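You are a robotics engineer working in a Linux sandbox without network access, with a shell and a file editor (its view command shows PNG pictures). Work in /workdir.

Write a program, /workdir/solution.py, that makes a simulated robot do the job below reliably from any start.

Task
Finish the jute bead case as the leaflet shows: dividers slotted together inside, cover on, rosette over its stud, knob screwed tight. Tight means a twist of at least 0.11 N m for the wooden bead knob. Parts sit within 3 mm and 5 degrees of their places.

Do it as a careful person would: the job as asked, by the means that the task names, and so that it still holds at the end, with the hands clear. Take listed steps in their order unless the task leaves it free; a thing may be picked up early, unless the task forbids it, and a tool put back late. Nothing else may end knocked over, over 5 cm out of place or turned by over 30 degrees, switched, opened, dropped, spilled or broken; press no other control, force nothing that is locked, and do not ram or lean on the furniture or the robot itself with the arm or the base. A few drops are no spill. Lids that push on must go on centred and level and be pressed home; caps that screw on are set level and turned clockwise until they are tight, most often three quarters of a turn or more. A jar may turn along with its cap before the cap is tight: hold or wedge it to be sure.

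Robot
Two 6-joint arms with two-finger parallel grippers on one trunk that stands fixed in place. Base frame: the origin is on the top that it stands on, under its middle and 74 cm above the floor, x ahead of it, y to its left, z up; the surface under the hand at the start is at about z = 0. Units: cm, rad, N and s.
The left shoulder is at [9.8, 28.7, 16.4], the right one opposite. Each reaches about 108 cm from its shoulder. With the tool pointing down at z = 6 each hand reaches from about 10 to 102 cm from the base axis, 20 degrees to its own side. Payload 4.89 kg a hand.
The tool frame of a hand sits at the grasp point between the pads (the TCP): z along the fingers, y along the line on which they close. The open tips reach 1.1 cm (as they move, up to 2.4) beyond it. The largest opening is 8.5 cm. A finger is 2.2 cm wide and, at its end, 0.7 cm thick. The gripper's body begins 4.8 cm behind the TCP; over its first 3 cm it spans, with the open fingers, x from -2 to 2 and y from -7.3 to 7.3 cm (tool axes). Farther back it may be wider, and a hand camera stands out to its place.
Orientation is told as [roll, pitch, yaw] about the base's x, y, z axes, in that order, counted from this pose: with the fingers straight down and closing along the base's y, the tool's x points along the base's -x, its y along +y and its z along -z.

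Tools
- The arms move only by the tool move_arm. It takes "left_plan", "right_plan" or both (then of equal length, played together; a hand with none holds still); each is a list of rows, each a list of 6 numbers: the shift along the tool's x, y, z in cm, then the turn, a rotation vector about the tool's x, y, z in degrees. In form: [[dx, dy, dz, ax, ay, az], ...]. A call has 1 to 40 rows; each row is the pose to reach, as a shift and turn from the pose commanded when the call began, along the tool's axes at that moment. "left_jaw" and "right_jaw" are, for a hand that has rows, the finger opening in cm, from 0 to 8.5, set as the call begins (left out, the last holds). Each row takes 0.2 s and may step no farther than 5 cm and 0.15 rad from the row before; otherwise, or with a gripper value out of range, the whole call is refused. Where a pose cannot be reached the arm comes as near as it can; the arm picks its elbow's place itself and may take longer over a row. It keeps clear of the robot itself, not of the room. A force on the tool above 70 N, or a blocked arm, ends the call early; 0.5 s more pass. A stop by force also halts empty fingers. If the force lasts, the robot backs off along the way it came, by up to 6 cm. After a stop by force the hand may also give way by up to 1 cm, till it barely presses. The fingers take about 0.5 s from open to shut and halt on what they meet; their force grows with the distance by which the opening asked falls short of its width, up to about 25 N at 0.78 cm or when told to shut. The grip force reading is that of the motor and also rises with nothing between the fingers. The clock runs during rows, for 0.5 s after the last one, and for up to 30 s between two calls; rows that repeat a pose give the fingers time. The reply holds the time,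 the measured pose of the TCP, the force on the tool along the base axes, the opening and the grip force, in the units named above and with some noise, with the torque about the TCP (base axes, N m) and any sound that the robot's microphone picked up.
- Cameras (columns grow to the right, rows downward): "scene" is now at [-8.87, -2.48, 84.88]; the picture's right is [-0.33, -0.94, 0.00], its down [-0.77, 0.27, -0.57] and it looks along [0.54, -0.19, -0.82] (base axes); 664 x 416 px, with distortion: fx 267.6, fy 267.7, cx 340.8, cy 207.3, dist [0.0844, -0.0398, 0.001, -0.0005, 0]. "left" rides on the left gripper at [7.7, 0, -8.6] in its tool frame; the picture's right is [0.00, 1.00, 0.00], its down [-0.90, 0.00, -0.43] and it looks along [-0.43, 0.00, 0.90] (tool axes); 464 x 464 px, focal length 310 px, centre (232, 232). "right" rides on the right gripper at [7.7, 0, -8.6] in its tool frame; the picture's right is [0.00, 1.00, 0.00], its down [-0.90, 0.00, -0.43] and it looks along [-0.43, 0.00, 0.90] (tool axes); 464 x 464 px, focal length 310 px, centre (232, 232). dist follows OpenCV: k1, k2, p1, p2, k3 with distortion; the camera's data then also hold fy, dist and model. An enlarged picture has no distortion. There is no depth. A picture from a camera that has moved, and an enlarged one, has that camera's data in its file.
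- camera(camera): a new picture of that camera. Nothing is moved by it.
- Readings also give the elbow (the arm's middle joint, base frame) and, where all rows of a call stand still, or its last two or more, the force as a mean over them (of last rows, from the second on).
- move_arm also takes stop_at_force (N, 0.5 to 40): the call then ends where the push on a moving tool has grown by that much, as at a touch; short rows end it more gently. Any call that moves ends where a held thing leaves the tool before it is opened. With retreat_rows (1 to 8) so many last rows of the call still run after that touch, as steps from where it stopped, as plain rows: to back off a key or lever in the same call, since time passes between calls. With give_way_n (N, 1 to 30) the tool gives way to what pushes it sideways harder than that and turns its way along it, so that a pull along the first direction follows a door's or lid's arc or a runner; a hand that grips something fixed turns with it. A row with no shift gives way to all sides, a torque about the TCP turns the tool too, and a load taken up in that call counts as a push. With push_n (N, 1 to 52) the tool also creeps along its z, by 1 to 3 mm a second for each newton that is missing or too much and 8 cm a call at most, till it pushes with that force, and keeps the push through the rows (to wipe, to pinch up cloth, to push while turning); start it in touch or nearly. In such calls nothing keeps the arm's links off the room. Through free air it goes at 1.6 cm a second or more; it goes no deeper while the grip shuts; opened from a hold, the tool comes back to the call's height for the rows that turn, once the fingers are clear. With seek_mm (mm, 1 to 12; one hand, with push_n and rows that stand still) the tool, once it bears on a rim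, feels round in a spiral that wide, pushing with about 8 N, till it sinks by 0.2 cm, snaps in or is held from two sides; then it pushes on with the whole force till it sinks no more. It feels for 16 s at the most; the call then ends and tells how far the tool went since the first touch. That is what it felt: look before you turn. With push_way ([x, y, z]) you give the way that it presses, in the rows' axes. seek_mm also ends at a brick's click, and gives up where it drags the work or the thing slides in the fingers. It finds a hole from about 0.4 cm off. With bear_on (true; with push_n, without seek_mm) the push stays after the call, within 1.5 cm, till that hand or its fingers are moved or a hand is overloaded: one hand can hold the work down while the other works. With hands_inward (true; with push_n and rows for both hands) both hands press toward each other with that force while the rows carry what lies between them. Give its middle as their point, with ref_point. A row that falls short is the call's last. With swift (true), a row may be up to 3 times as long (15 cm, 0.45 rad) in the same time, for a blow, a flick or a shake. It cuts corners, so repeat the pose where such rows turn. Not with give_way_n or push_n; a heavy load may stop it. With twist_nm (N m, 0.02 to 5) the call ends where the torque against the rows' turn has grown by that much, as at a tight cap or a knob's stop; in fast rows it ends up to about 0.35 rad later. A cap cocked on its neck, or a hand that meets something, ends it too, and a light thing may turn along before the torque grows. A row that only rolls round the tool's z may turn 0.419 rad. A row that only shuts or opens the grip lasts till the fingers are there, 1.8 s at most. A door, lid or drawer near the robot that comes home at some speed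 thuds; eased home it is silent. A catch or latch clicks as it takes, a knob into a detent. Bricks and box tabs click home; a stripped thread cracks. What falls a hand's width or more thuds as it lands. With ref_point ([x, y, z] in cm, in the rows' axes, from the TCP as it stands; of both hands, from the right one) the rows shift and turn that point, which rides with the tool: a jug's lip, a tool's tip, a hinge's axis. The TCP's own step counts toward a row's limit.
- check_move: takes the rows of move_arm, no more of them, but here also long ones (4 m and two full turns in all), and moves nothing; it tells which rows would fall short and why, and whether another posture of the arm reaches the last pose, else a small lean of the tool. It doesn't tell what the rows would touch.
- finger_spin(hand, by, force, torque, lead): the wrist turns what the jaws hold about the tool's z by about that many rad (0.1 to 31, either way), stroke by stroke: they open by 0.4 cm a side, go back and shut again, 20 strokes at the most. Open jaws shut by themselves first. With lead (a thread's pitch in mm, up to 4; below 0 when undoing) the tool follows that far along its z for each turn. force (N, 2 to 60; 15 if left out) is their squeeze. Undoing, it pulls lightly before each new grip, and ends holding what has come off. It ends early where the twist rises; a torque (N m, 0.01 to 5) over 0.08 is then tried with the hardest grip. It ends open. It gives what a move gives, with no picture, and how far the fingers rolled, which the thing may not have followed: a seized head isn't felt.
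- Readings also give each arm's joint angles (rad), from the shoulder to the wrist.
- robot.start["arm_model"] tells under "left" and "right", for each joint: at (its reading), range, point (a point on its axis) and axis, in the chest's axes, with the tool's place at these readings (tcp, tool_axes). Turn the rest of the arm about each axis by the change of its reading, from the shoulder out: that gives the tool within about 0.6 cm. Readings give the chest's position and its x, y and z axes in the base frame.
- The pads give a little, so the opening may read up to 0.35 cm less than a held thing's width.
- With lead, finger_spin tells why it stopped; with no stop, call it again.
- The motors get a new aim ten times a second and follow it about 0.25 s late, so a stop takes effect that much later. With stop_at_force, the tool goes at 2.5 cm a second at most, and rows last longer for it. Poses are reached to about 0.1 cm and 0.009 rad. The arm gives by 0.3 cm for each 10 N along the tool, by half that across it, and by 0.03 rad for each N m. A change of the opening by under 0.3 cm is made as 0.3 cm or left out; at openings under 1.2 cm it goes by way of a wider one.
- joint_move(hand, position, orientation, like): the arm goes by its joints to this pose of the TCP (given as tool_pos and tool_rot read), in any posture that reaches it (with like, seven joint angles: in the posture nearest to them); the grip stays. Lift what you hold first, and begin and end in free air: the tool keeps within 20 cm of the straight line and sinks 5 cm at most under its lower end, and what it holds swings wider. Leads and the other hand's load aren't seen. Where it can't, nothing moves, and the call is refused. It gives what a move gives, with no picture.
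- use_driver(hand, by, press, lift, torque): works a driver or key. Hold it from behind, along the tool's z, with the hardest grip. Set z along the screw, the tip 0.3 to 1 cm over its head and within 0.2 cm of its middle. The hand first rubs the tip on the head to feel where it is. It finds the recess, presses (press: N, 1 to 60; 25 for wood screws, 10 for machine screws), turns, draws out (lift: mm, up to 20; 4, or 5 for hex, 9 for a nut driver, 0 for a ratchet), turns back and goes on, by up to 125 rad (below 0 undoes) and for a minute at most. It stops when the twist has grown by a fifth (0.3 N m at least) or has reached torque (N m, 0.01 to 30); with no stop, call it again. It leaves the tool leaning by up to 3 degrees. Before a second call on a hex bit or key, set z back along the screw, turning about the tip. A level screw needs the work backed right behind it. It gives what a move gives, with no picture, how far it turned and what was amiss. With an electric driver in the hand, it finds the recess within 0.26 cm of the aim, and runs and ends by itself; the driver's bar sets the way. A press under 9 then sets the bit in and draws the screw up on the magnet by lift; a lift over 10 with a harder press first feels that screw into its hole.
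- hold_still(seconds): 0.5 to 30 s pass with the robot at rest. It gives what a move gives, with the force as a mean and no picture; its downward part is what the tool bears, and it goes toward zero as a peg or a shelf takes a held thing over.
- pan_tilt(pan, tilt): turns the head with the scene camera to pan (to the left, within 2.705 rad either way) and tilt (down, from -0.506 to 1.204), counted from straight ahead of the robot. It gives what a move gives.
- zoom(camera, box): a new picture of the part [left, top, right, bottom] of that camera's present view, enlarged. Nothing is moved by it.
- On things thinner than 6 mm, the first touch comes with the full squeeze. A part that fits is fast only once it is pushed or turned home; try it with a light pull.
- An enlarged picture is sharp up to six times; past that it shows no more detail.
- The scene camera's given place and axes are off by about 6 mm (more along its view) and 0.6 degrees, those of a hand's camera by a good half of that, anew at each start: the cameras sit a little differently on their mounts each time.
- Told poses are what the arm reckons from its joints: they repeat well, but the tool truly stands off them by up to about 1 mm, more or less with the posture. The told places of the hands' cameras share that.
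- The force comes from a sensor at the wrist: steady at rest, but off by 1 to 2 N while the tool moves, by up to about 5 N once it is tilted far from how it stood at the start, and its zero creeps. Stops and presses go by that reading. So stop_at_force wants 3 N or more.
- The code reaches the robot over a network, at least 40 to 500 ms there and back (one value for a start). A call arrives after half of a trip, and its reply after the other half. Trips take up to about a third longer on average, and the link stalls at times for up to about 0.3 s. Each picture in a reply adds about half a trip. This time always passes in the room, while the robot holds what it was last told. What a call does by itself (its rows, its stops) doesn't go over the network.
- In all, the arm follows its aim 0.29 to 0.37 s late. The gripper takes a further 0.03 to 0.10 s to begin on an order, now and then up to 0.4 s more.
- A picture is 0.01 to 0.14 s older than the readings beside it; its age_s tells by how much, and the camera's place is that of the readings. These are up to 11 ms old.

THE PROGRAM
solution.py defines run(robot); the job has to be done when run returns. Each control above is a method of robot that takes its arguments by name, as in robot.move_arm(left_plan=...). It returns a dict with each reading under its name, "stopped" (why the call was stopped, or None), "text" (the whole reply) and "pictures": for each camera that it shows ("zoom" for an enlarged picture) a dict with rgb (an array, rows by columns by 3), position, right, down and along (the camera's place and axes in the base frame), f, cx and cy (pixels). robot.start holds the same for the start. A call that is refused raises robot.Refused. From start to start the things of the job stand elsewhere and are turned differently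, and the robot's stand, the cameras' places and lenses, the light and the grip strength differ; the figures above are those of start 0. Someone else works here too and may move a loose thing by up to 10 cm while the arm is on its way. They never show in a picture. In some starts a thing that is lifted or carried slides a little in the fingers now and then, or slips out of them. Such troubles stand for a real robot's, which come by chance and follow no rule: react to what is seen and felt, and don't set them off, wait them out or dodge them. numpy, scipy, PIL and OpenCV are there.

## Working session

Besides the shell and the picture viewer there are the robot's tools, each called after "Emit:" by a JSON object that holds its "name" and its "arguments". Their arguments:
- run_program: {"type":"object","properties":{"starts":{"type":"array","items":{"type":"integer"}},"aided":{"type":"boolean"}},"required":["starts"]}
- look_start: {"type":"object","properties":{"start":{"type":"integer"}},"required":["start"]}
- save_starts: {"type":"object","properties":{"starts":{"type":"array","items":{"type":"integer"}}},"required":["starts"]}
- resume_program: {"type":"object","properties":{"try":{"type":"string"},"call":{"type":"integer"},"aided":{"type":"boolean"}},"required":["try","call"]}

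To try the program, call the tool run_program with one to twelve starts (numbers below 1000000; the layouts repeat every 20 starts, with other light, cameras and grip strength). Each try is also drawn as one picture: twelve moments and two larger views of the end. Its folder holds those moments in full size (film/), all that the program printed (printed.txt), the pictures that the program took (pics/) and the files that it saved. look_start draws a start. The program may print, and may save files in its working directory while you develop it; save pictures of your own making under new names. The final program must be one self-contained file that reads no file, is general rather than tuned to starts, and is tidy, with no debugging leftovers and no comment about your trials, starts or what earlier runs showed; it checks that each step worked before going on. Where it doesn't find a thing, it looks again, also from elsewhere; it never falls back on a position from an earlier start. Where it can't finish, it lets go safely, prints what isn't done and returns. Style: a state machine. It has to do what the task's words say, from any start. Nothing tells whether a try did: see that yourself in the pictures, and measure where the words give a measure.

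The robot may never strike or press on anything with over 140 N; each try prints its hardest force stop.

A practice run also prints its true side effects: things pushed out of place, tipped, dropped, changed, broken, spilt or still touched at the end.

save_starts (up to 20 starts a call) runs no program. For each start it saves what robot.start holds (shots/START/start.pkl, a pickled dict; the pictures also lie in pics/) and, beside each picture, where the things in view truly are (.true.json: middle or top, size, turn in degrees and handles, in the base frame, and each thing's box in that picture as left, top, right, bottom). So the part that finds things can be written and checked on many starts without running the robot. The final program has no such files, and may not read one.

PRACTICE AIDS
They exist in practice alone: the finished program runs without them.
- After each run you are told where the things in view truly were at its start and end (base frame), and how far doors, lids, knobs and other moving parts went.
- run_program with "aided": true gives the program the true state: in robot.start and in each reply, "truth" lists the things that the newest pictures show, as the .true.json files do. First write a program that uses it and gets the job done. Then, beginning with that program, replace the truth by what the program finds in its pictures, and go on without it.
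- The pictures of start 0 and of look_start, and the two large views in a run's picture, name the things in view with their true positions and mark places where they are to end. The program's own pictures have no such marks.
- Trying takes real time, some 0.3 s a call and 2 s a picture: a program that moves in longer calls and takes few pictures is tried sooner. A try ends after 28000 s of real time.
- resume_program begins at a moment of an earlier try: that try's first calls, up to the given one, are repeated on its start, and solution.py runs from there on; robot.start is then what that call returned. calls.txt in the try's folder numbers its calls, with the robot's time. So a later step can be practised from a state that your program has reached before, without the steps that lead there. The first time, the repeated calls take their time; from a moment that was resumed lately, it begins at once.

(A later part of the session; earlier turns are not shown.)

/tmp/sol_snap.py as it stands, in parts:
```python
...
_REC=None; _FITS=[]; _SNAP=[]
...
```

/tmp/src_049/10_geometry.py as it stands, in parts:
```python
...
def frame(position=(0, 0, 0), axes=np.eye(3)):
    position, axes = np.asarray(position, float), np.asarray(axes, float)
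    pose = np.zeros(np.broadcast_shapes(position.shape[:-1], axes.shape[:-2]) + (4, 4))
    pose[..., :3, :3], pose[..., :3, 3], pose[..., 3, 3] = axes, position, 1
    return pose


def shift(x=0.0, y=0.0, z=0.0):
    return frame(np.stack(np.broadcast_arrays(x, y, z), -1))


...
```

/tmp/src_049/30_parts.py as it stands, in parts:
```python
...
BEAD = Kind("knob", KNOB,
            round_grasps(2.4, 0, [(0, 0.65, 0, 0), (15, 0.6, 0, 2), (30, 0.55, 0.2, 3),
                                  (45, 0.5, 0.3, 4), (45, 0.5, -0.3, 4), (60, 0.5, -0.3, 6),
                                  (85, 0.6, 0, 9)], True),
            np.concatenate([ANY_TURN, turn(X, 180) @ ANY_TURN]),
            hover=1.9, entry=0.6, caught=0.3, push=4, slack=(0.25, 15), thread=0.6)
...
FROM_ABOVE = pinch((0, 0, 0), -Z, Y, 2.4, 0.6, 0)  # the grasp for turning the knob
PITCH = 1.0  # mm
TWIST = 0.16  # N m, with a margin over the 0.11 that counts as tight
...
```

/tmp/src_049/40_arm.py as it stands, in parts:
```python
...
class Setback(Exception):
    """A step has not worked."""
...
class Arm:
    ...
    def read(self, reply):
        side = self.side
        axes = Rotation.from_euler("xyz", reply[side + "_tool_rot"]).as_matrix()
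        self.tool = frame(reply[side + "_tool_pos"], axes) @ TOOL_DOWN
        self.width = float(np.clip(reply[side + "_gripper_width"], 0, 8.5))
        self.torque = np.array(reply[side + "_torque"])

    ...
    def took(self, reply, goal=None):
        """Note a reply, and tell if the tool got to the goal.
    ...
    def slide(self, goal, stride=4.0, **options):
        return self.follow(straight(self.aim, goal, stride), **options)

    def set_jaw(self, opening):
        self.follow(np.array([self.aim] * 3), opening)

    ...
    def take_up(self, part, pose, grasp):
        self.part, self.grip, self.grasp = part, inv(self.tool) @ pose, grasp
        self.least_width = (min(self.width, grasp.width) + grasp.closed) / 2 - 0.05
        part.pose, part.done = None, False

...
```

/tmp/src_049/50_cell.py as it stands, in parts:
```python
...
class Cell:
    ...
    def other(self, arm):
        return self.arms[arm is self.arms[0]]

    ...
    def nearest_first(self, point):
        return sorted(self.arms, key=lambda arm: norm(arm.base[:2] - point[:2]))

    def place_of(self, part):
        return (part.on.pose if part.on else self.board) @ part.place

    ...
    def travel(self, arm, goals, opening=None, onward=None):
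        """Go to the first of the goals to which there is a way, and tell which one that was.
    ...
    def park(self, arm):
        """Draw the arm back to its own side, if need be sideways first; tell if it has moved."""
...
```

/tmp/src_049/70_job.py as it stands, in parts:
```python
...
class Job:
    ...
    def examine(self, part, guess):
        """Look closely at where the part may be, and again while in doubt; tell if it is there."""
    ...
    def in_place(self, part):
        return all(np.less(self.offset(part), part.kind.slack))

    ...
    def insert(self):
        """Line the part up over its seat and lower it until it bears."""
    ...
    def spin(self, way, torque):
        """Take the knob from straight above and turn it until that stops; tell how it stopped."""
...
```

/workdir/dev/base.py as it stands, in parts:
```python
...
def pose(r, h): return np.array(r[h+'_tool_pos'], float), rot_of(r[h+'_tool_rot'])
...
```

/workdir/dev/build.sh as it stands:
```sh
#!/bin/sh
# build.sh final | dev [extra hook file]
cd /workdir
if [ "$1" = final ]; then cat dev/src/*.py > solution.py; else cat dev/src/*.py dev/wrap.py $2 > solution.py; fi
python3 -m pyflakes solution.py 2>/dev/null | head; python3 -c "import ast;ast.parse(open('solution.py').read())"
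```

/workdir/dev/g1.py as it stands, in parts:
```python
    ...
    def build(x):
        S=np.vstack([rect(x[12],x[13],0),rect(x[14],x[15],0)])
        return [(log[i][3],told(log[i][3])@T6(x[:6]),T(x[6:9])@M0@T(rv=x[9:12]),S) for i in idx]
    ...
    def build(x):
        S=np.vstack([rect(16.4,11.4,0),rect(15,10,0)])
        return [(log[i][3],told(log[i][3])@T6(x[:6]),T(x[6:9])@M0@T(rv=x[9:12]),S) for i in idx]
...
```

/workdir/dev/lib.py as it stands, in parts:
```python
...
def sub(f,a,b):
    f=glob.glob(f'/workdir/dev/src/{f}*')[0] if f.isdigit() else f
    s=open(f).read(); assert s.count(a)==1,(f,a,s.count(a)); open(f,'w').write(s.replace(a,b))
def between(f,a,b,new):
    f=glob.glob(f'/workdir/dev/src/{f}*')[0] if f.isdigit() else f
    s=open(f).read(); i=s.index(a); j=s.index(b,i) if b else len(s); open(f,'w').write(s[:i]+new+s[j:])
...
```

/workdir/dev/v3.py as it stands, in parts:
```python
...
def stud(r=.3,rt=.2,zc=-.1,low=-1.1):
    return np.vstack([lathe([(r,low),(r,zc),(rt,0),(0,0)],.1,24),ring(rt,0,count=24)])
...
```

View /tmp/m.png

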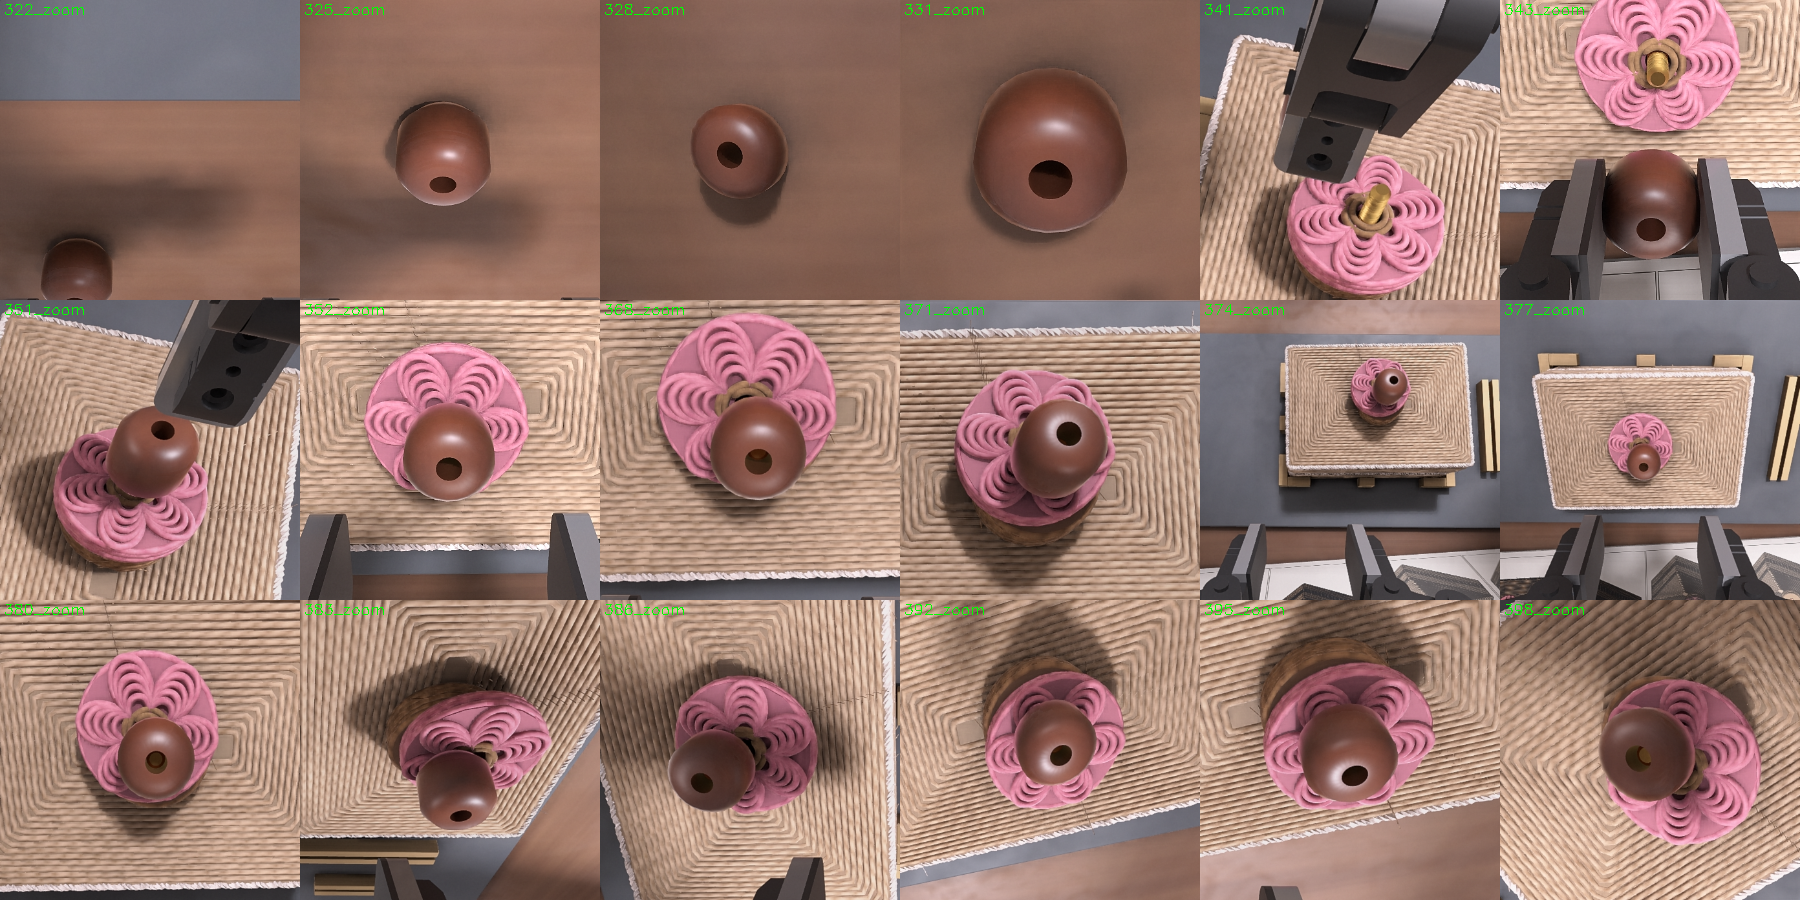

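```bash
cd /workdir && grep -h "finger_spin" runs/048_*/log.txt | cut -c1-230 | head -12; for r in runs/049_*; do echo -n "$r: "; grep -B1 finger_spin $r/calls.txt | awk '$3=="s"{if($4=="finger_spin")printf "%.0f ", $2-p; p=$2}'; echo; done
cat > solution.py <<'E'
def show(robot,tag):
    r=robot.camera(camera='left')
    print(tag,[(t['name'].split()[-1],t['centre'],t.get('yaw'),t.get('tilt')) for t in r['truth'] if t['name'].split()[-1] in('cover','rosette','knob')])
def run(robot):
    s=robot.start; print(s['left_tool_pos'],s['right_tool_pos'],s['left_wrist_force'])
    show(robot,'start')
    for i in range(5):
        r=robot.finger_spin(hand='left',by=25,force=15,torque=0.16,lead=1.0)
        print(r['left_tool_pos'],r['left_wrist_force'],r['stopped'],[l for l in r['text'].split('\n') if 'roll' in l]); show(robot,i)
        if r['stopped']: break
E
```

```text
   #314 finger_spin left [32.55, 0.41, 12.0] F [0.1, -1.0, 0.3] w 3.47  fingers rolled: 19.024 | strokes: 7
   #315 finger_spin left [32.52, 0.42, 12.0] F [0.1, -1.0, 0.2] w 3.47 the twist at the wrist rose to the torque asked for fingers rolled: 17.925 | strokes: 8 | stopped: the twist at the wrist rose to the torque asked for
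   #297 finger_spin left [32.64, 0.59, 11.77] F [0.3, -0.6, 0.3] w 3.59  fingers rolled: 19.024 | strokes: 7
   #298 finger_spin left [32.6, 0.52, 11.59] F [0.3, -0.5, -0.3] w 3.67  fingers rolled: 15.708 | strokes: 6
   #299 finger_spin left [32.56, 0.52, 11.55] F [-0.1, -0.5, -0.1] w 3.63 the twist at the wrist rose to the torque asked for fingers rolled: 3.56 | strokes: 4 | stopped: the twist at the wrist rose to the torque asked for
   #282 finger_spin left [27.52, 5.47, 12.0] F [-0.1, -0.6, 0.0] w 3.57  fingers rolled: 19.024 | strokes: 7
   #283 finger_spin left [27.54, 5.46, 12.0] F [-0.4, 0.4, 0.1] w 3.6  fingers rolled: 15.708 | strokes: 6
   #284 finger_spin left [27.53, 5.42, 12.03] F [-0.3, -0.4, 1.0] w 3.53 the twist at the wrist rose to the torque asked for fingers rolled: 3.368 | strokes: 4 | stopped: the twist at the wrist rose to the torque asked for
   #343 finger_spin left [32.57, 0.36, 11.78] F [0.6, 0.3, 0.9] w 3.52  fingers rolled: 19.024 | strokes: 7
   #344 finger_spin left [32.51, 0.33, 11.63] F [0.7, 0.1, 0.2] w 3.52 the twist at the wrist rose to the torque asked for fingers rolled: 18.605 | strokes: 8 | stopped: the twist at the wrist rose to the torque asked for
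   #258 finger_spin right [32.54, -9.57, 11.99] F [0.0, 0.0, -0.1] w 3.55  fingers rolled: 17.802 | strokes: 7
   #259 finger_spin right [32.53, -9.55, 12.11] F [-0.2, 0.0, 0.2] w 3.55  fingers rolled: 15.708 | strokes: 6
runs/049_start100: 62 60 33 
runs/049_start101: 63 60 33 
runs/049_start102: 62 62 36 
runs/049_start103: 62 60 32 
runs/049_start104: 60 68 20 
runs/049_start93: 60 70 22 
runs/049_start94: 61 60 34 
runs/049_start95: 61 60 33 
runs/049_start96: 63 62 35 
runs/049_start97: 63 60 34 
runs/049_start98: 62 68 19 
runs/049_start99: 62 61 32 68 59 
```

Emit:
{"name": "resume_program", "arguments": {"try": "runs/049_start99", "call": 313, "aided": true}}

```text
start 99: the program ran to its end; ended at 736 s after 7 calls; force stops 0; side effects: none; picture: runs/050_start99/film.png
truly, at the start (base frame, cm): long card divider middle [32.5, 14.0, 2.8], turned 0.0 degrees; long card divider middle [32.5, 19.5, 2.8], turned 0.0 degrees; short card divider middle [32.5, 25.0, 2.8], turned 0.0 degrees; short card divider middle [32.5, 30.5, 2.8], turned 0.0 degrees; short card divider middle [32.5, 36.0, 2.8], turned 0.0 degrees; bead case cover middle [36.0, -20.2, 3.2], turned -105.0 degrees; pierced rosette middle [9.8, -27.1, 0.5], turned 133.0 degrees; wooden bead knob middle [44.6, -32.6, 1.4], turned 165.0 degrees; bead case leaflet middle [56.4, 1.3, 13.3], turned -86.0 degrees; jute bead case middle [32.5, 0.5, 3.5], turned -90.0 degrees; project board middle [32.5, 0.5, 1.4], turned -90.0 degrees
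truly, at the end (base frame, cm): bead case cover middle [32.5, 0.6, 7.7], turned -89.0 degrees; pierced rosette middle [32.5, 0.5, 8.3], turned 57.0 degrees; wooden bead knob middle [32.5, 0.6, 9.8], turned 178.0 degrees; jute bead case middle [32.5, 0.6, 3.5], turned -89.0 degrees; project board middle [32.5, 0.7, 1.4], turned -90.0 degrees; bead case leaflet middle [56.4, 1.3, 13.3], turned -86.0 degrees
[32.45, 0.5, 12.32] [36.03, -35.63, 32.93] [-0.2, 0.3, 0.1]
start [('cover', [32.5, 0.7, 7.7], -90.0, 0), ('rosette', [32.5, 0.6, 8.4], 55.0, 0), ('knob', [32.5, 0.7, 10.4], -154.0, 0)]
[32.53, 0.62, 12.03] [-0.1, -0.2, -0.2] None ['fingers rolled: 19.024']
0 [('cover', [32.6, 0.6, 7.7], -90.0, 0), ('rosette', [32.6, 0.6, 8.4], 55.0, 0), ('knob', [32.6, 0.6, 10.1], -162.0, 0)]
[32.43, 0.55, 11.73] [-0.4, 0.4, -0.5] None ['fingers rolled: 15.708']
1 [('cover', [32.5, 0.6, 7.7], -91.0, 0), ('rosette', [32.5, 0.5, 8.4], 55.0, 0), ('knob', [32.5, 0.6, 9.8], 24.0, 0)]
[32.46, 0.57, 11.71] [-0.2, -0.1, -0.4] the twist at the wrist rose to the torque asked for ['fingers rolled: 3.264']
2 [('cover', [32.5, 0.6, 7.7], -89.0, 0), ('rosette', [32.5, 0.5, 8.3], 57.0, 0), ('knob', [32.5, 0.6, 9.8], 178.0, 0)]
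```

```bash
cd /workdir && cat > solution.py <<'E'
def show(robot,tag):
    r=robot.camera(camera='left')
    print(tag,[(t['name'].split()[-1],t['centre'],t.get('yaw'),t.get('tilt')) for t in r['truth'] if t['name'].split()[-1] in('cover','rosette','knob')])
def run(robot):
    s=robot.start; print(s['left_tool_pos'],s['left_wrist_force'],s['left_gripper_width'],s['stopped'],s['text'][-300:])
    show(robot,'start')
E
```

```text
(no output)
```

Emit:
{"name": "resume_program", "arguments": {"try": "runs/049_start99", "call": 316, "aided": true}}

```text
start 99: the program ran to its end; ended at 736 s after 1 calls; force stops 0; side effects: none; picture: runs/051_start99/film.png
truly, at the start (base frame, cm): long card divider middle [32.5, 14.0, 2.8], turned 0.0 degrees; long card divider middle [32.5, 19.5, 2.8], turned 0.0 degrees; short card divider middle [32.5, 25.0, 2.8], turned 0.0 degrees; short card divider middle [32.5, 30.5, 2.8], turned 0.0 degrees; short card divider middle [32.5, 36.0, 2.8], turned 0.0 degrees; bead case cover middle [36.0, -20.2, 3.2], turned -105.0 degrees; pierced rosette middle [9.8, -27.1, 0.5], turned 133.0 degrees; wooden bead knob middle [44.6, -32.6, 1.4], turned 165.0 degrees; bead case leaflet middle [56.4, 1.3, 13.3], turned -86.0 degrees; jute bead case middle [32.5, 0.5, 3.5], turned -90.0 degrees; project board middle [32.5, 0.5, 1.4], turned -90.0 degrees
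truly, at the end (base frame, cm): bead case cover middle [32.5, 0.6, 7.7], turned -89.0 degrees; pierced rosette middle [31.8, 0.3, 8.3], turned 52.0 degrees; wooden bead knob middle [32.5, 0.6, 9.8], turned -163.0 degrees; jute bead case middle [32.5, 0.6, 3.5], turned -89.0 degrees; project board middle [32.5, 0.7, 1.4], turned -90.0 degrees; bead case leaflet middle [56.4, 1.3, 13.3], turned -86.0 degrees
[32.49, 0.63, 11.89] [0.0, 0.0, -1.1] 3.53 the twist at the wrist rose to the torque asked for .525, 0.0, 1.993, 1.463, 1.569, -0.246]
right_elbow: [-14.49, -36.1, 53.19]
chest position: [-0.01, 0.01, 16.4]
chest axes: [[1.0, 0.0, 0.0], [0.0, 1.0, 0.0], [0.0, 0.0, 1.0]]
head pan, tilt: [0.164, 1.208]
fingers rolled: 3.159
strokes: 4
stopped: the twist at the wrist rose to the torque asked for
start [('cover', [32.5, 0.6, 7.7], -89.0, 0), ('rosette', [31.8, 0.3, 8.3], 52.0, 0), ('knob', [32.5, 0.6, 9.8], -163.0, 0)]
```

Emit:
{"name": "resume_program", "arguments": {"try": "runs/049_start99", "call": 315, "aided": true}}

```text
start 99: the program ran to its end; ended at 703 s after 1 calls; force stops 0; side effects: none; picture: runs/052_start99/film.png
truly, at the start (base frame, cm): long card divider middle [32.5, 14.0, 2.8], turned 0.0 degrees; long card divider middle [32.5, 19.5, 2.8], turned 0.0 degrees; short card divider middle [32.5, 25.0, 2.8], turned 0.0 degrees; short card divider middle [32.5, 30.5, 2.8], turned 0.0 degrees; short card divider middle [32.5, 36.0, 2.8], turned 0.0 degrees; bead case cover middle [36.0, -20.2, 3.2], turned -105.0 degrees; pierced rosette middle [9.8, -27.1, 0.5], turned 133.0 degrees; wooden bead knob middle [44.6, -32.6, 1.4], turned 165.0 degrees; bead case leaflet middle [56.4, 1.3, 13.3], turned -86.0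 degrees; jute bead case middle [32.5, 0.5, 3.5], turned -90.0 degrees; project board middle [32.5, 0.5, 1.4], turned -90.0 degrees
truly, at the end (base frame, cm): bead case cover middle [32.4, 0.5, 7.7], turned -90.0 degrees; pierced rosette middle [31.8, 0.3, 8.4], turned 51.0 degrees; wooden bead knob middle [32.4, 0.5, 9.8], turned 24.0 degrees; jute bead case middle [32.5, 0.6, 3.5], turned -90.0 degrees; project board middle [32.5, 0.7, 1.4], turned -90.0 degrees; bead case leaflet middle [56.4, 1.3, 13.3], turned -86.0 degrees
[32.57, 0.57, 11.94] [-0.5, -0.1, -0.4] 3.6 None  4.09
right_grasp_force: 0.1
right_joint angles: [-0.246, -0.525, 0.0, 1.993, 1.463, 1.569, -0.246]
right_elbow: [-14.49, -36.1, 53.19]
chest position: [-0.01, 0.01, 16.4]
chest axes: [[1.0, 0.0, 0.0], [0.0, 1.0, 0.0], [0.0, 0.0, 1.0]]
head pan, tilt: [0.164, 1.208]
fingers rolled: 15.708
strokes: 6
start [('cover', [32.5, 0.5, 7.7], -90.0, 0), ('rosette', [31.8, 0.3, 8.4], 50.0, 0), ('knob', [32.5, 0.5, 9.8], 24.0, 0)]
```

Emit:
{"name": "resume_program", "arguments": {"try": "runs/049_start99", "call": 314, "aided": true}}

```text
start 99: the program ran to its end; ended at 642 s after 1 calls; force stops 0; side effects: none; picture: runs/053_start99/film.png
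truly, at the start (base frame, cm): long card divider middle [32.5, 14.0, 2.8], turned 0.0 degrees; long card divider middle [32.5, 19.5, 2.8], turned 0.0 degrees; short card divider middle [32.5, 25.0, 2.8], turned 0.0 degrees; short card divider middle [32.5, 30.5, 2.8], turned 0.0 degrees; short card divider middle [32.5, 36.0, 2.8], turned 0.0 degrees; bead case cover middle [36.0, -20.2, 3.2], turned -105.0 degrees; pierced rosette middle [9.8, -27.1, 0.5], turned 133.0 degrees; wooden bead knob middle [44.6, -32.6, 1.4], turned 165.0 degrees; bead case leaflet middle [56.4, 1.3, 13.3], turned -86.0 degrees; jute bead case middle [32.5, 0.5, 3.5], turned -90.0 degrees; project board middle [32.5, 0.5, 1.4], turned -90.0 degrees
truly, at the end (base frame, cm): bead case cover middle [32.5, 0.6, 7.7], turned -91.0 degrees; pierced rosette middle [32.5, 0.5, 8.4], turned 55.0 degrees; wooden bead knob middle [32.5, 0.6, 10.1], turned -163.0 degrees; jute bead case middle [32.5, 0.6, 3.5], turned -90.0 degrees; project board middle [32.5, 0.7, 1.4], turned -90.0 degrees; bead case leaflet middle [56.4, 1.3, 13.3], turned -86.0 degrees
[32.51, 0.58, 12.05] [0.0, -0.1, -0.4] 3.56 None  4.09
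right_grasp_force: 0.1
right_joint angles: [-0.246, -0.525, 0.0, 1.993, 1.463, 1.569, -0.246]
right_elbow: [-14.49, -36.1, 53.19]
chest position: [-0.01, 0.01, 16.4]
chest axes: [[1.0, 0.0, 0.0], [0.0, 1.0, 0.0], [0.0, 0.0, 1.0]]
head pan, tilt: [0.164, 1.208]
fingers rolled: 19.024
strokes: 7
start [('cover', [32.5, 0.6, 7.7], -91.0, 0), ('rosette', [32.5, 0.5, 8.4], 55.0, 0), ('knob', [32.5, 0.6, 10.1], -163.0, 0)]
```

Emit:
{"name": "resume_program", "arguments": {"try": "runs/049_start99", "call": 356, "aided": true}}

```text
start 99: the program ran to its end; ended at 929 s after 1 calls; force stops 0; side effects: bb knob is still touched; picture: runs/054_start99/film.png
truly, at the start (base frame, cm): long card divider middle [32.5, 14.0, 2.8], turned 0.0 degrees; long card divider middle [32.5, 19.5, 2.8], turned 0.0 degrees; short card divider middle [32.5, 25.0, 2.8], turned 0.0 degrees; short card divider middle [32.5, 30.5, 2.8], turned 0.0 degrees; short card divider middle [32.5, 36.0, 2.8], turned 0.0 degrees; bead case cover middle [36.0, -20.2, 3.2], turned -105.0 degrees; pierced rosette middle [9.8, -27.1, 0.5], turned 133.0 degrees; wooden bead knob middle [44.6, -32.6, 1.4], turned 165.0 degrees; bead case leaflet middle [56.4, 1.3, 13.3], turned -86.0 degrees; jute bead case middle [32.5, 0.5, 3.5], turned -90.0 degrees; project board middle [32.5, 0.5, 1.4], turned -90.0 degrees
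truly, at the end (base frame, cm): bead case cover middle [32.6, 0.7, 8.2], turned -89.0 degrees; pierced rosette middle [31.7, 0.4, 8.9], turned 51.0 degrees; wooden bead knob middle [32.6, 0.7, 10.7], turned -71.0 degrees; jute bead case middle [32.5, 0.6, 3.5], turned -90.0 degrees; project board middle [32.5, 0.7, 1.4], turned -90.0 degrees; bead case leaflet middle [56.4, 1.3, 13.3], turned -86.0 degrees
[32.51, 0.7, 12.75] [-0.4, -0.1, -1.5] 2.28 it has come off its thread and is still held , -0.525, 0.0, 1.993, 1.464, 1.569, -0.246]
right_elbow: [-14.49, -36.11, 53.21]
chest position: [-0.01, 0.01, 16.4]
chest axes: [[1.0, 0.0, 0.0], [0.0, 1.0, 0.0], [0.0, 0.0, 1.0]]
head pan, tilt: [0.164, 1.208]
fingers rolled: -12.566
strokes: 5
stopped: it has come off its thread and is still held
start [('cover', [32.6, 0.7, 8.2], -89.0, 0), ('rosette', [31.7, 0.4, 8.9], 51.0, 0), ('knob', [32.6, 0.7, 10.7], -71.0, 0)]
```

```bash
cd /workdir && cat > /tmp/probe.py <<'E'
def show(robot,tag):
    r=robot.camera(camera='left')
    print(tag,[(t['name'].split()[-1],t['centre'],t.get('yaw'),t.get('tilt')) for t in r['truth'] if t['name'].split()[-1] in('cover','rosette','knob')])
def run(robot):
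    r=robot.finger_spin(hand='left',by=BY,force=15,torque=0.16,lead=1.0)
    print(r['t'],r['left_tool_pos'],r['left_wrist_force'],r['stopped'],r.get('fingers rolled')); show(robot,0)
E
(echo BY=25; cat /tmp/probe.py) > solution.py
```

```text
(no output)
```

Emit:
{"name": "resume_program", "arguments": {"try": "runs/049_start99", "call": 314, "aided": true}}

```text
start 99: the program ran to its end; ended at 703 s after 2 calls; force stops 0; side effects: none; picture: runs/055_start99/film.png
truly, at the start (base frame, cm): long card divider middle [32.5, 14.0, 2.8], turned 0.0 degrees; long card divider middle [32.5, 19.5, 2.8], turned 0.0 degrees; short card divider middle [32.5, 25.0, 2.8], turned 0.0 degrees; short card divider middle [32.5, 30.5, 2.8], turned 0.0 degrees; short card divider middle [32.5, 36.0, 2.8], turned 0.0 degrees; bead case cover middle [36.0, -20.2, 3.2], turned -105.0 degrees; pierced rosette middle [9.8, -27.1, 0.5], turned 133.0 degrees; wooden bead knob middle [44.6, -32.6, 1.4], turned 165.0 degrees; bead case leaflet middle [56.4, 1.3, 13.3], turned -86.0 degrees; jute bead case middle [32.5, 0.5, 3.5], turned -90.0 degrees; project board middle [32.5, 0.5, 1.4], turned -90.0 degrees
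truly, at the end (base frame, cm): bead case cover middle [32.4, 0.5, 7.7], turned -90.0 degrees; pierced rosette middle [31.8, 0.3, 8.4], turned 51.0 degrees; wooden bead knob middle [32.4, 0.5, 9.8], turned 24.0 degrees; jute bead case middle [32.5, 0.6, 3.5], turned -90.0 degrees; project board middle [32.5, 0.7, 1.4], turned -90.0 degrees; bead case leaflet middle [56.4, 1.3, 13.3], turned -86.0 degrees
703.0 [32.58, 0.55, 11.94] [-0.5, -0.1, -0.4] None 15.708
0 [('cover', [32.5, 0.5, 7.7], -90.0, 0), ('rosette', [31.8, 0.3, 8.4], 50.0, 0), ('knob', [32.5, 0.5, 9.8], 24.0, 0)]
```

```bash
cd /workdir && (echo BY=9.42; cat /tmp/probe.py) > solution.py
```

```text
(no output)
```

Emit:
{"name": "resume_program", "arguments": {"try": "runs/049_start99", "call": 314, "aided": true}}

```text
start 99: the program ran to its end; ended at 681 s after 2 calls; force stops 0; side effects: none; picture: runs/056_start99/film.png
truly, at the start (base frame, cm): long card divider middle [32.5, 14.0, 2.8], turned 0.0 degrees; long card divider middle [32.5, 19.5, 2.8], turned 0.0 degrees; short card divider middle [32.5, 25.0, 2.8], turned 0.0 degrees; short card divider middle [32.5, 30.5, 2.8], turned 0.0 degrees; short card divider middle [32.5, 36.0, 2.8], turned 0.0 degrees; bead case cover middle [36.0, -20.2, 3.2], turned -105.0 degrees; pierced rosette middle [9.8, -27.1, 0.5], turned 133.0 degrees; wooden bead knob middle [44.6, -32.6, 1.4], turned 165.0 degrees; bead case leaflet middle [56.4, 1.3, 13.3], turned -86.0 degrees; jute bead case middle [32.5, 0.5, 3.5], turned -90.0 degrees; project board middle [32.5, 0.5, 1.4], turned -90.0 degrees
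truly, at the end (base frame, cm): bead case cover middle [32.5, 0.5, 7.7], turned -90.0 degrees; pierced rosette middle [32.5, 0.4, 8.4], turned 55.0 degrees; wooden bead knob middle [32.5, 0.5, 9.9], turned 25.0 degrees; jute bead case middle [32.5, 0.6, 3.5], turned -90.0 degrees; project board middle [32.5, 0.7, 1.4], turned -90.0 degrees; bead case leaflet middle [56.4, 1.3, 13.3], turned -86.0 degrees
680.9 [32.46, 0.52, 11.96] [-0.3, -0.3, -0.3] None 9.425
0 [('cover', [32.5, 0.5, 7.7], -90.0, 0), ('rosette', [32.5, 0.4, 8.4], 55.0, 0), ('knob', [32.5, 0.5, 9.9], 25.0, 0)]
```

```bash
cd /workdir && (echo BY=12.57; cat /tmp/probe.py; cat <<'E'
    for i in range(4):
        r=robot.finger_spin(hand='left',by=1.0,force=15,torque=0.16,lead=1.0)
        print(r['t'],r['left_tool_pos'],r['left_wrist_force'],r['stopped'],r.get('fingers rolled')); show(robot,0)
E
) > solution.py
```

```text
(no output)
```

Emit:
{"name": "resume_program", "arguments": {"try": "runs/049_start99", "call": 314, "aided": true}}

```text
start 99: the program ran to its end; ended at 746 s after 10 calls; force stops 0; side effects: none; picture: runs/057_start99/film.png
truly, at the start (base frame, cm): long card divider middle [32.5, 14.0, 2.8], turned 0.0 degrees; long card divider middle [32.5, 19.5, 2.8], turned 0.0 degrees; short card divider middle [32.5, 25.0, 2.8], turned 0.0 degrees; short card divider middle [32.5, 30.5, 2.8], turned 0.0 degrees; short card divider middle [32.5, 36.0, 2.8], turned 0.0 degrees; bead case cover middle [36.0, -20.2, 3.2], turned -105.0 degrees; pierced rosette middle [9.8, -27.1, 0.5], turned 133.0 degrees; wooden bead knob middle [44.6, -32.6, 1.4], turned 165.0 degrees; bead case leaflet middle [56.4, 1.3, 13.3], turned -86.0 degrees; jute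 bead case middle [32.5, 0.5, 3.5], turned -90.0 degrees; project board middle [32.5, 0.5, 1.4], turned -90.0 degrees
truly, at the end (base frame, cm): bead case cover middle [32.5, 0.6, 7.7], turned -91.0 degrees; pierced rosette middle [32.5, 0.5, 8.4], turned 55.0 degrees; wooden bead knob middle [32.5, 0.6, 9.8], turned -25.0 degrees; jute bead case middle [32.5, 0.6, 3.5], turned -90.0 degrees; project board middle [32.5, 0.7, 1.4], turned -90.0 degrees; bead case leaflet middle [56.4, 1.3, 13.3], turned -86.0 degrees
691.6 [32.51, 0.57, 11.93] [0.1, 0.2, -0.5] None 12.566
0 [('cover', [32.5, 0.6, 7.7], -91.0, 0), ('rosette', [32.6, 0.5, 8.4], 55.0, 0), ('knob', [32.5, 0.6, 9.9], -155.0, 0)]
705.8 [32.49, 0.56, 11.91] [-0.4, 0.6, -0.4] None 0.995
0 [('cover', [32.5, 0.6, 7.7], -91.0, 0), ('rosette', [32.5, 0.5, 8.4], 55.0, 0), ('knob', [32.5, 0.6, 9.9], 147.0, 0)]
718.8 [32.47, 0.57, 11.89] [-0.4, -0.2, -0.3] None 0.995
0 [('cover', [32.5, 0.6, 7.7], -91.0, 0), ('rosette', [32.5, 0.5, 8.4], 55.0, 0), ('knob', [32.5, 0.6, 9.9], 90.0, 0)]
732.6 [32.46, 0.58, 11.87] [0.1, -0.6, -0.4] None 0.995
0 [('cover', [32.5, 0.6, 7.7], -91.0, 0), ('rosette', [32.5, 0.5, 8.4], 55.0, 0), ('knob', [32.5, 0.6, 9.8], 32.0, 0)]
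745.3 [32.47, 0.59, 11.86] [-0.2, -0.2, -0.5] None 0.995
0 [('cover', [32.5, 0.6, 7.7], -91.0, 0), ('rosette', [32.5, 0.5, 8.4], 55.0, 0), ('knob', [32.5, 0.6, 9.8], -25.0, 0)]
```

```bash
cd /workdir && cat dev/resume.py; cat > /tmp/e.py <<'E'
import sys; sys.path.insert(0,'dev')
from lib import sub,between
between('70','''    def spin(self, way, torque):''','''    # ---- ending''','''    def onto_knob(self):
        """Bring the open fingers of a hand down round the knob on its stud; gives that hand."""
        cell, part = self.cell, self.part
        centre = np.append(cell.place_of(part)[:2, 3], part.pose[2, 3])
        tool = frame(centre) @ FROM_ABOVE.tool
        for arm in cell.nearest_first(centre):
            cell.park(cell.other(arm))
            if cell.travel(arm, [shift(z=3) @ tool], FROM_ABOVE.opening, [tool]) is not None:
                arm.slide(tool, 0.4, stop_at_force=5)
                return arm
        raise Setback("no hand can get over the knob")

    def unscrew(self):
        """Take the knob off the stud.

        The loose cover can rise with the knob, which then feels free, so the turns are counted.
        """
        arm = self.onto_knob()
        start, risen = arm.aim, 0.0
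        for _ in range(16):
            turns, _ = arm.spin(-1, 3 * TWIST)
            risen += turns * PITCH
            if risen > BEAD.thread + PITCH:
                break
            arm.slide(shift(z=risen) @ start, 0.2, stop_at_force=4)
        holding = risen > BEAD.thread and arm.width < FROM_ABOVE.width + 0.2
        if holding:
            arm.take_up(self.part, arm.tool @ FROM_ABOVE.grip, FROM_ABOVE)
        else:
            arm.set_jaw(FROM_ABOVE.opening)
        arm.slide(shift(z=5) @ arm.aim, 0.5)
        if not holding:
            raise Setback("the knob did not come off")
        return self.set_down

    def screw(self):
        """Turn the knob until it is tight, and see that it has gone all the way down."""
        cell, part, arm = self.cell, self.part, self.onto_knob()
        for _ in range(5):
            _, stop = arm.spin(1, TWIST)
            if stop:
                break
        arm.set_jaw(FROM_ABOVE.opening)
        arm.slide(shift(z=5) @ arm.aim, 2.0)
        if not (self.examine(part, cell.place_of(part)) and self.in_place(part)):
            raise Setback("the knob is not seen all the way down")
        if "rose to the torque" not in stop:
            raise Setback("the knob is not tight yet")
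        print(f"The knob has been tightened to {TWIST} N m.")
        return self.tick_off

''')
sub('30','PITCH = 1.0  # mm\n','PITCH = 0.1\n')
sub('40','''    @property
    def load(self):''','''    def spin(self, way, torque):
        """Turn the knob on (1) or off (-1) for a while; gives the turns, and what stopped them."""
        reply = self.robot.finger_spin(hand=self.side, by=25 * way, force=15, torque=torque,
                                       lead=10 * PITCH * way)
        self.took(reply)
        return abs(reply["fingers rolled"]) / (2 * np.pi), reply["stopped"] or ""

    @property
    def load(self):''')
E
python3 /tmp/e.py; sed -n '/def screw/,/def give_up/p' dev/src/70_job.py | tail -8; cat > /tmp/hook_stop.py <<'E'
def _onstate(j,nm):
    if nm=='take_stock': return lambda: None
E
dev/build.sh dev /tmp/hook_stop.py
```

```text
"""resume.py RUN STATE PARTINDEX [nth] [hookfile]: build solution.py to resume at that state; prints the call number"""
import sys,pickle,os,subprocess
sys.path.insert(0,'/workdir/dev')
run,state,part=sys.argv[1:4]; nth=int(sys.argv[4]) if len(sys.argv)>4 else 0
if not os.path.exists(run+'/snap.pkl'): sys.exit('no snap')
snaps=[pickle.loads(s) for s in pickle.load(open(run+'/snap.pkl','rb'))]
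st,calls=pickle.load(open(run+'/calls.pkl','rb'))
s=[x for x in snaps if x['state']==state and x['part']==int(part)][nth]
off=sum(1 for l in open(run+'/calls.txt') if l[0].isdigit())-len(calls)
open('/tmp/hook_res.py','w').write('_RESUME='+repr(pickle.dumps((st,s)))+'\n'+(open(sys.argv[5]).read() if len(sys.argv)>5 else ''))
subprocess.run(['/workdir/dev/build.sh','dev','/tmp/hook_res.py']); print('resume',run,'call',s['n']+off,'(offset',off,')')
        if "rose to the torque" not in stop:
            raise Setback("the knob is not tight yet")
        print(f"The knob has been tightened to {TWIST} N m.")
        return self.tick_off

    # ---- ending

    def give_up(self):
```

Emit:
{"name": "run_program", "arguments": {"starts": [99], "aided": true}}

```text
start 99: the program ran to its end; ended at 70 s after 36 calls; force stops 0; side effects: none; picture: runs/058_start99/film.png
truly, at the start (base frame, cm): long card divider middle [32.5, 14.0, 2.8], turned 0.0 degrees; long card divider middle [32.5, 19.5, 2.8], turned 0.0 degrees; short card divider middle [32.5, 25.0, 2.8], turned 0.0 degrees; short card divider middle [32.5, 30.5, 2.8], turned 0.0 degrees; short card divider middle [32.5, 36.0, 2.8], turned 0.0 degrees; bead case cover middle [36.0, -20.2, 3.2], turned -105.0 degrees; pierced rosette middle [9.8, -27.1, 0.5], turned 133.0 degrees; wooden bead knob middle [44.6, -32.6, 1.4], turned 165.0 degrees; bead case leaflet middle [56.4, 1.3, 13.3], turned -86.0 degrees; jute bead case middle [32.5, 0.5, 3.5], turned -90.0 degrees; project board middle [32.5, 0.5, 1.4], turned -90.0 degrees
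truly, at the end (base frame, cm): long card divider middle [32.5, 14.0, 2.8], turned 0.0 degrees; long card divider middle [32.5, 19.5, 2.8], turned 0.0 degrees; short card divider middle [32.5, 25.0, 2.8], turned 0.0 degrees; short card divider middle [32.5, 30.5, 2.8], turned 0.0 degrees; short card divider middle [32.5, 36.0, 2.8], turned 0.0 degrees; bead case cover middle [36.0, -20.2, 3.2], turned -105.0 degrees; pierced rosette middle [9.8, -27.1, 0.5], turned 133.0 degrees; wooden bead knob middle [44.6, -32.6, 1.4], turned 165.0 degrees; jute bead case middle [32.5, 0.5, 3.5], turned -90.0 degrees; project board middle [32.5, 0.5, 1.4], turned -90.0 degrees; bead case leaflet middle [56.4, 1.3, 13.3], turned -86.0 degrees
setbacks 0 | [take_stock]  #36 t=69.6 cpu=17
```

```bash
cd /workdir && cat > dev/craft.py <<'E'
"""craft.py DEVRUN NDONE STATE: hook that resumes a final-build try with NDONE parts in place"""
import sys,pickle,subprocess
run,n,state=sys.argv[1],int(sys.argv[2]),sys.argv[3]
snaps=[pickle.loads(s) for s in pickle.load(open(run+'/snap.pkl','rb'))]
st,calls=pickle.load(open(run+'/calls.pkl','rb'))
s=[x for x in snaps if x['state']=='take_stock'][0]; s['state']=state
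open('/tmp/hook_res.py','w').write('_RESUME='+repr(pickle.dumps((st,s)))+f'''
_r0=_restore
def _restore(j,s):
    state=_r0(j,s); c=j.cell
    for p in c.parts[:{n}]: p.pose,p.done=c.place_of(p),True; p.near=p.pose[:3,3]
    for p in c.parts[{n}:]: p.near=c.board[:3,3]
    for a in c.arms: a.read(_REC._r.start); a.aim,a.jaw=a.tool,a.width
    j.part=c.parts[min({n},7)]
    return state
'''+(open(sys.argv[4]).read() if len(sys.argv)>4 else ''))
subprocess.run(['/workdir/dev/build.sh','dev','/tmp/hook_res.py'])
E
python3 dev/craft.py runs/058_start99 8 review
```

```text
(no output)
```

Emit:
{"name": "resume_program", "arguments": {"try": "runs/049_start99", "call": 318, "aided": true}}

```text
start 99: the program ran to its end; ended at 1540 s after 346 calls; force stops 0; side effects: none; picture: runs/059_start99/film.png
truly, at the start (base frame, cm): long card divider middle [32.5, 14.0, 2.8], turned 0.0 degrees; long card divider middle [32.5, 19.5, 2.8], turned 0.0 degrees; short card divider middle [32.5, 25.0, 2.8], turned 0.0 degrees; short card divider middle [32.5, 30.5, 2.8], turned 0.0 degrees; short card divider middle [32.5, 36.0, 2.8], turned 0.0 degrees; bead case cover middle [36.0, -20.2, 3.2], turned -105.0 degrees; pierced rosette middle [9.8, -27.1, 0.5], turned 133.0 degrees; wooden bead knob middle [44.6, -32.6, 1.4], turned 165.0 degrees; bead case leaflet middle [56.4, 1.3, 13.3], turned -86.0 degrees; jute bead case middle [32.5, 0.5, 3.5], turned -90.0 degrees; project board middle [32.5, 0.5, 1.4], turned -90.0 degrees
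truly, at the end (base frame, cm): long card divider middle [30.9, 0.5, 3.3], turned -90.0 degrees; short card divider middle [32.5, -3.3, 3.3], turned 0.0 degrees; bead case cover middle [33.0, 1.4, 8.4], turned -49.0 degrees; pierced rosette middle [32.5, 0.5, 9.1], turned 91.0 degrees; wooden bead knob middle [30.0, -24.1, 1.9], turned 157.0 degrees
setbacks 13 | Not done: rosette, knob.
```

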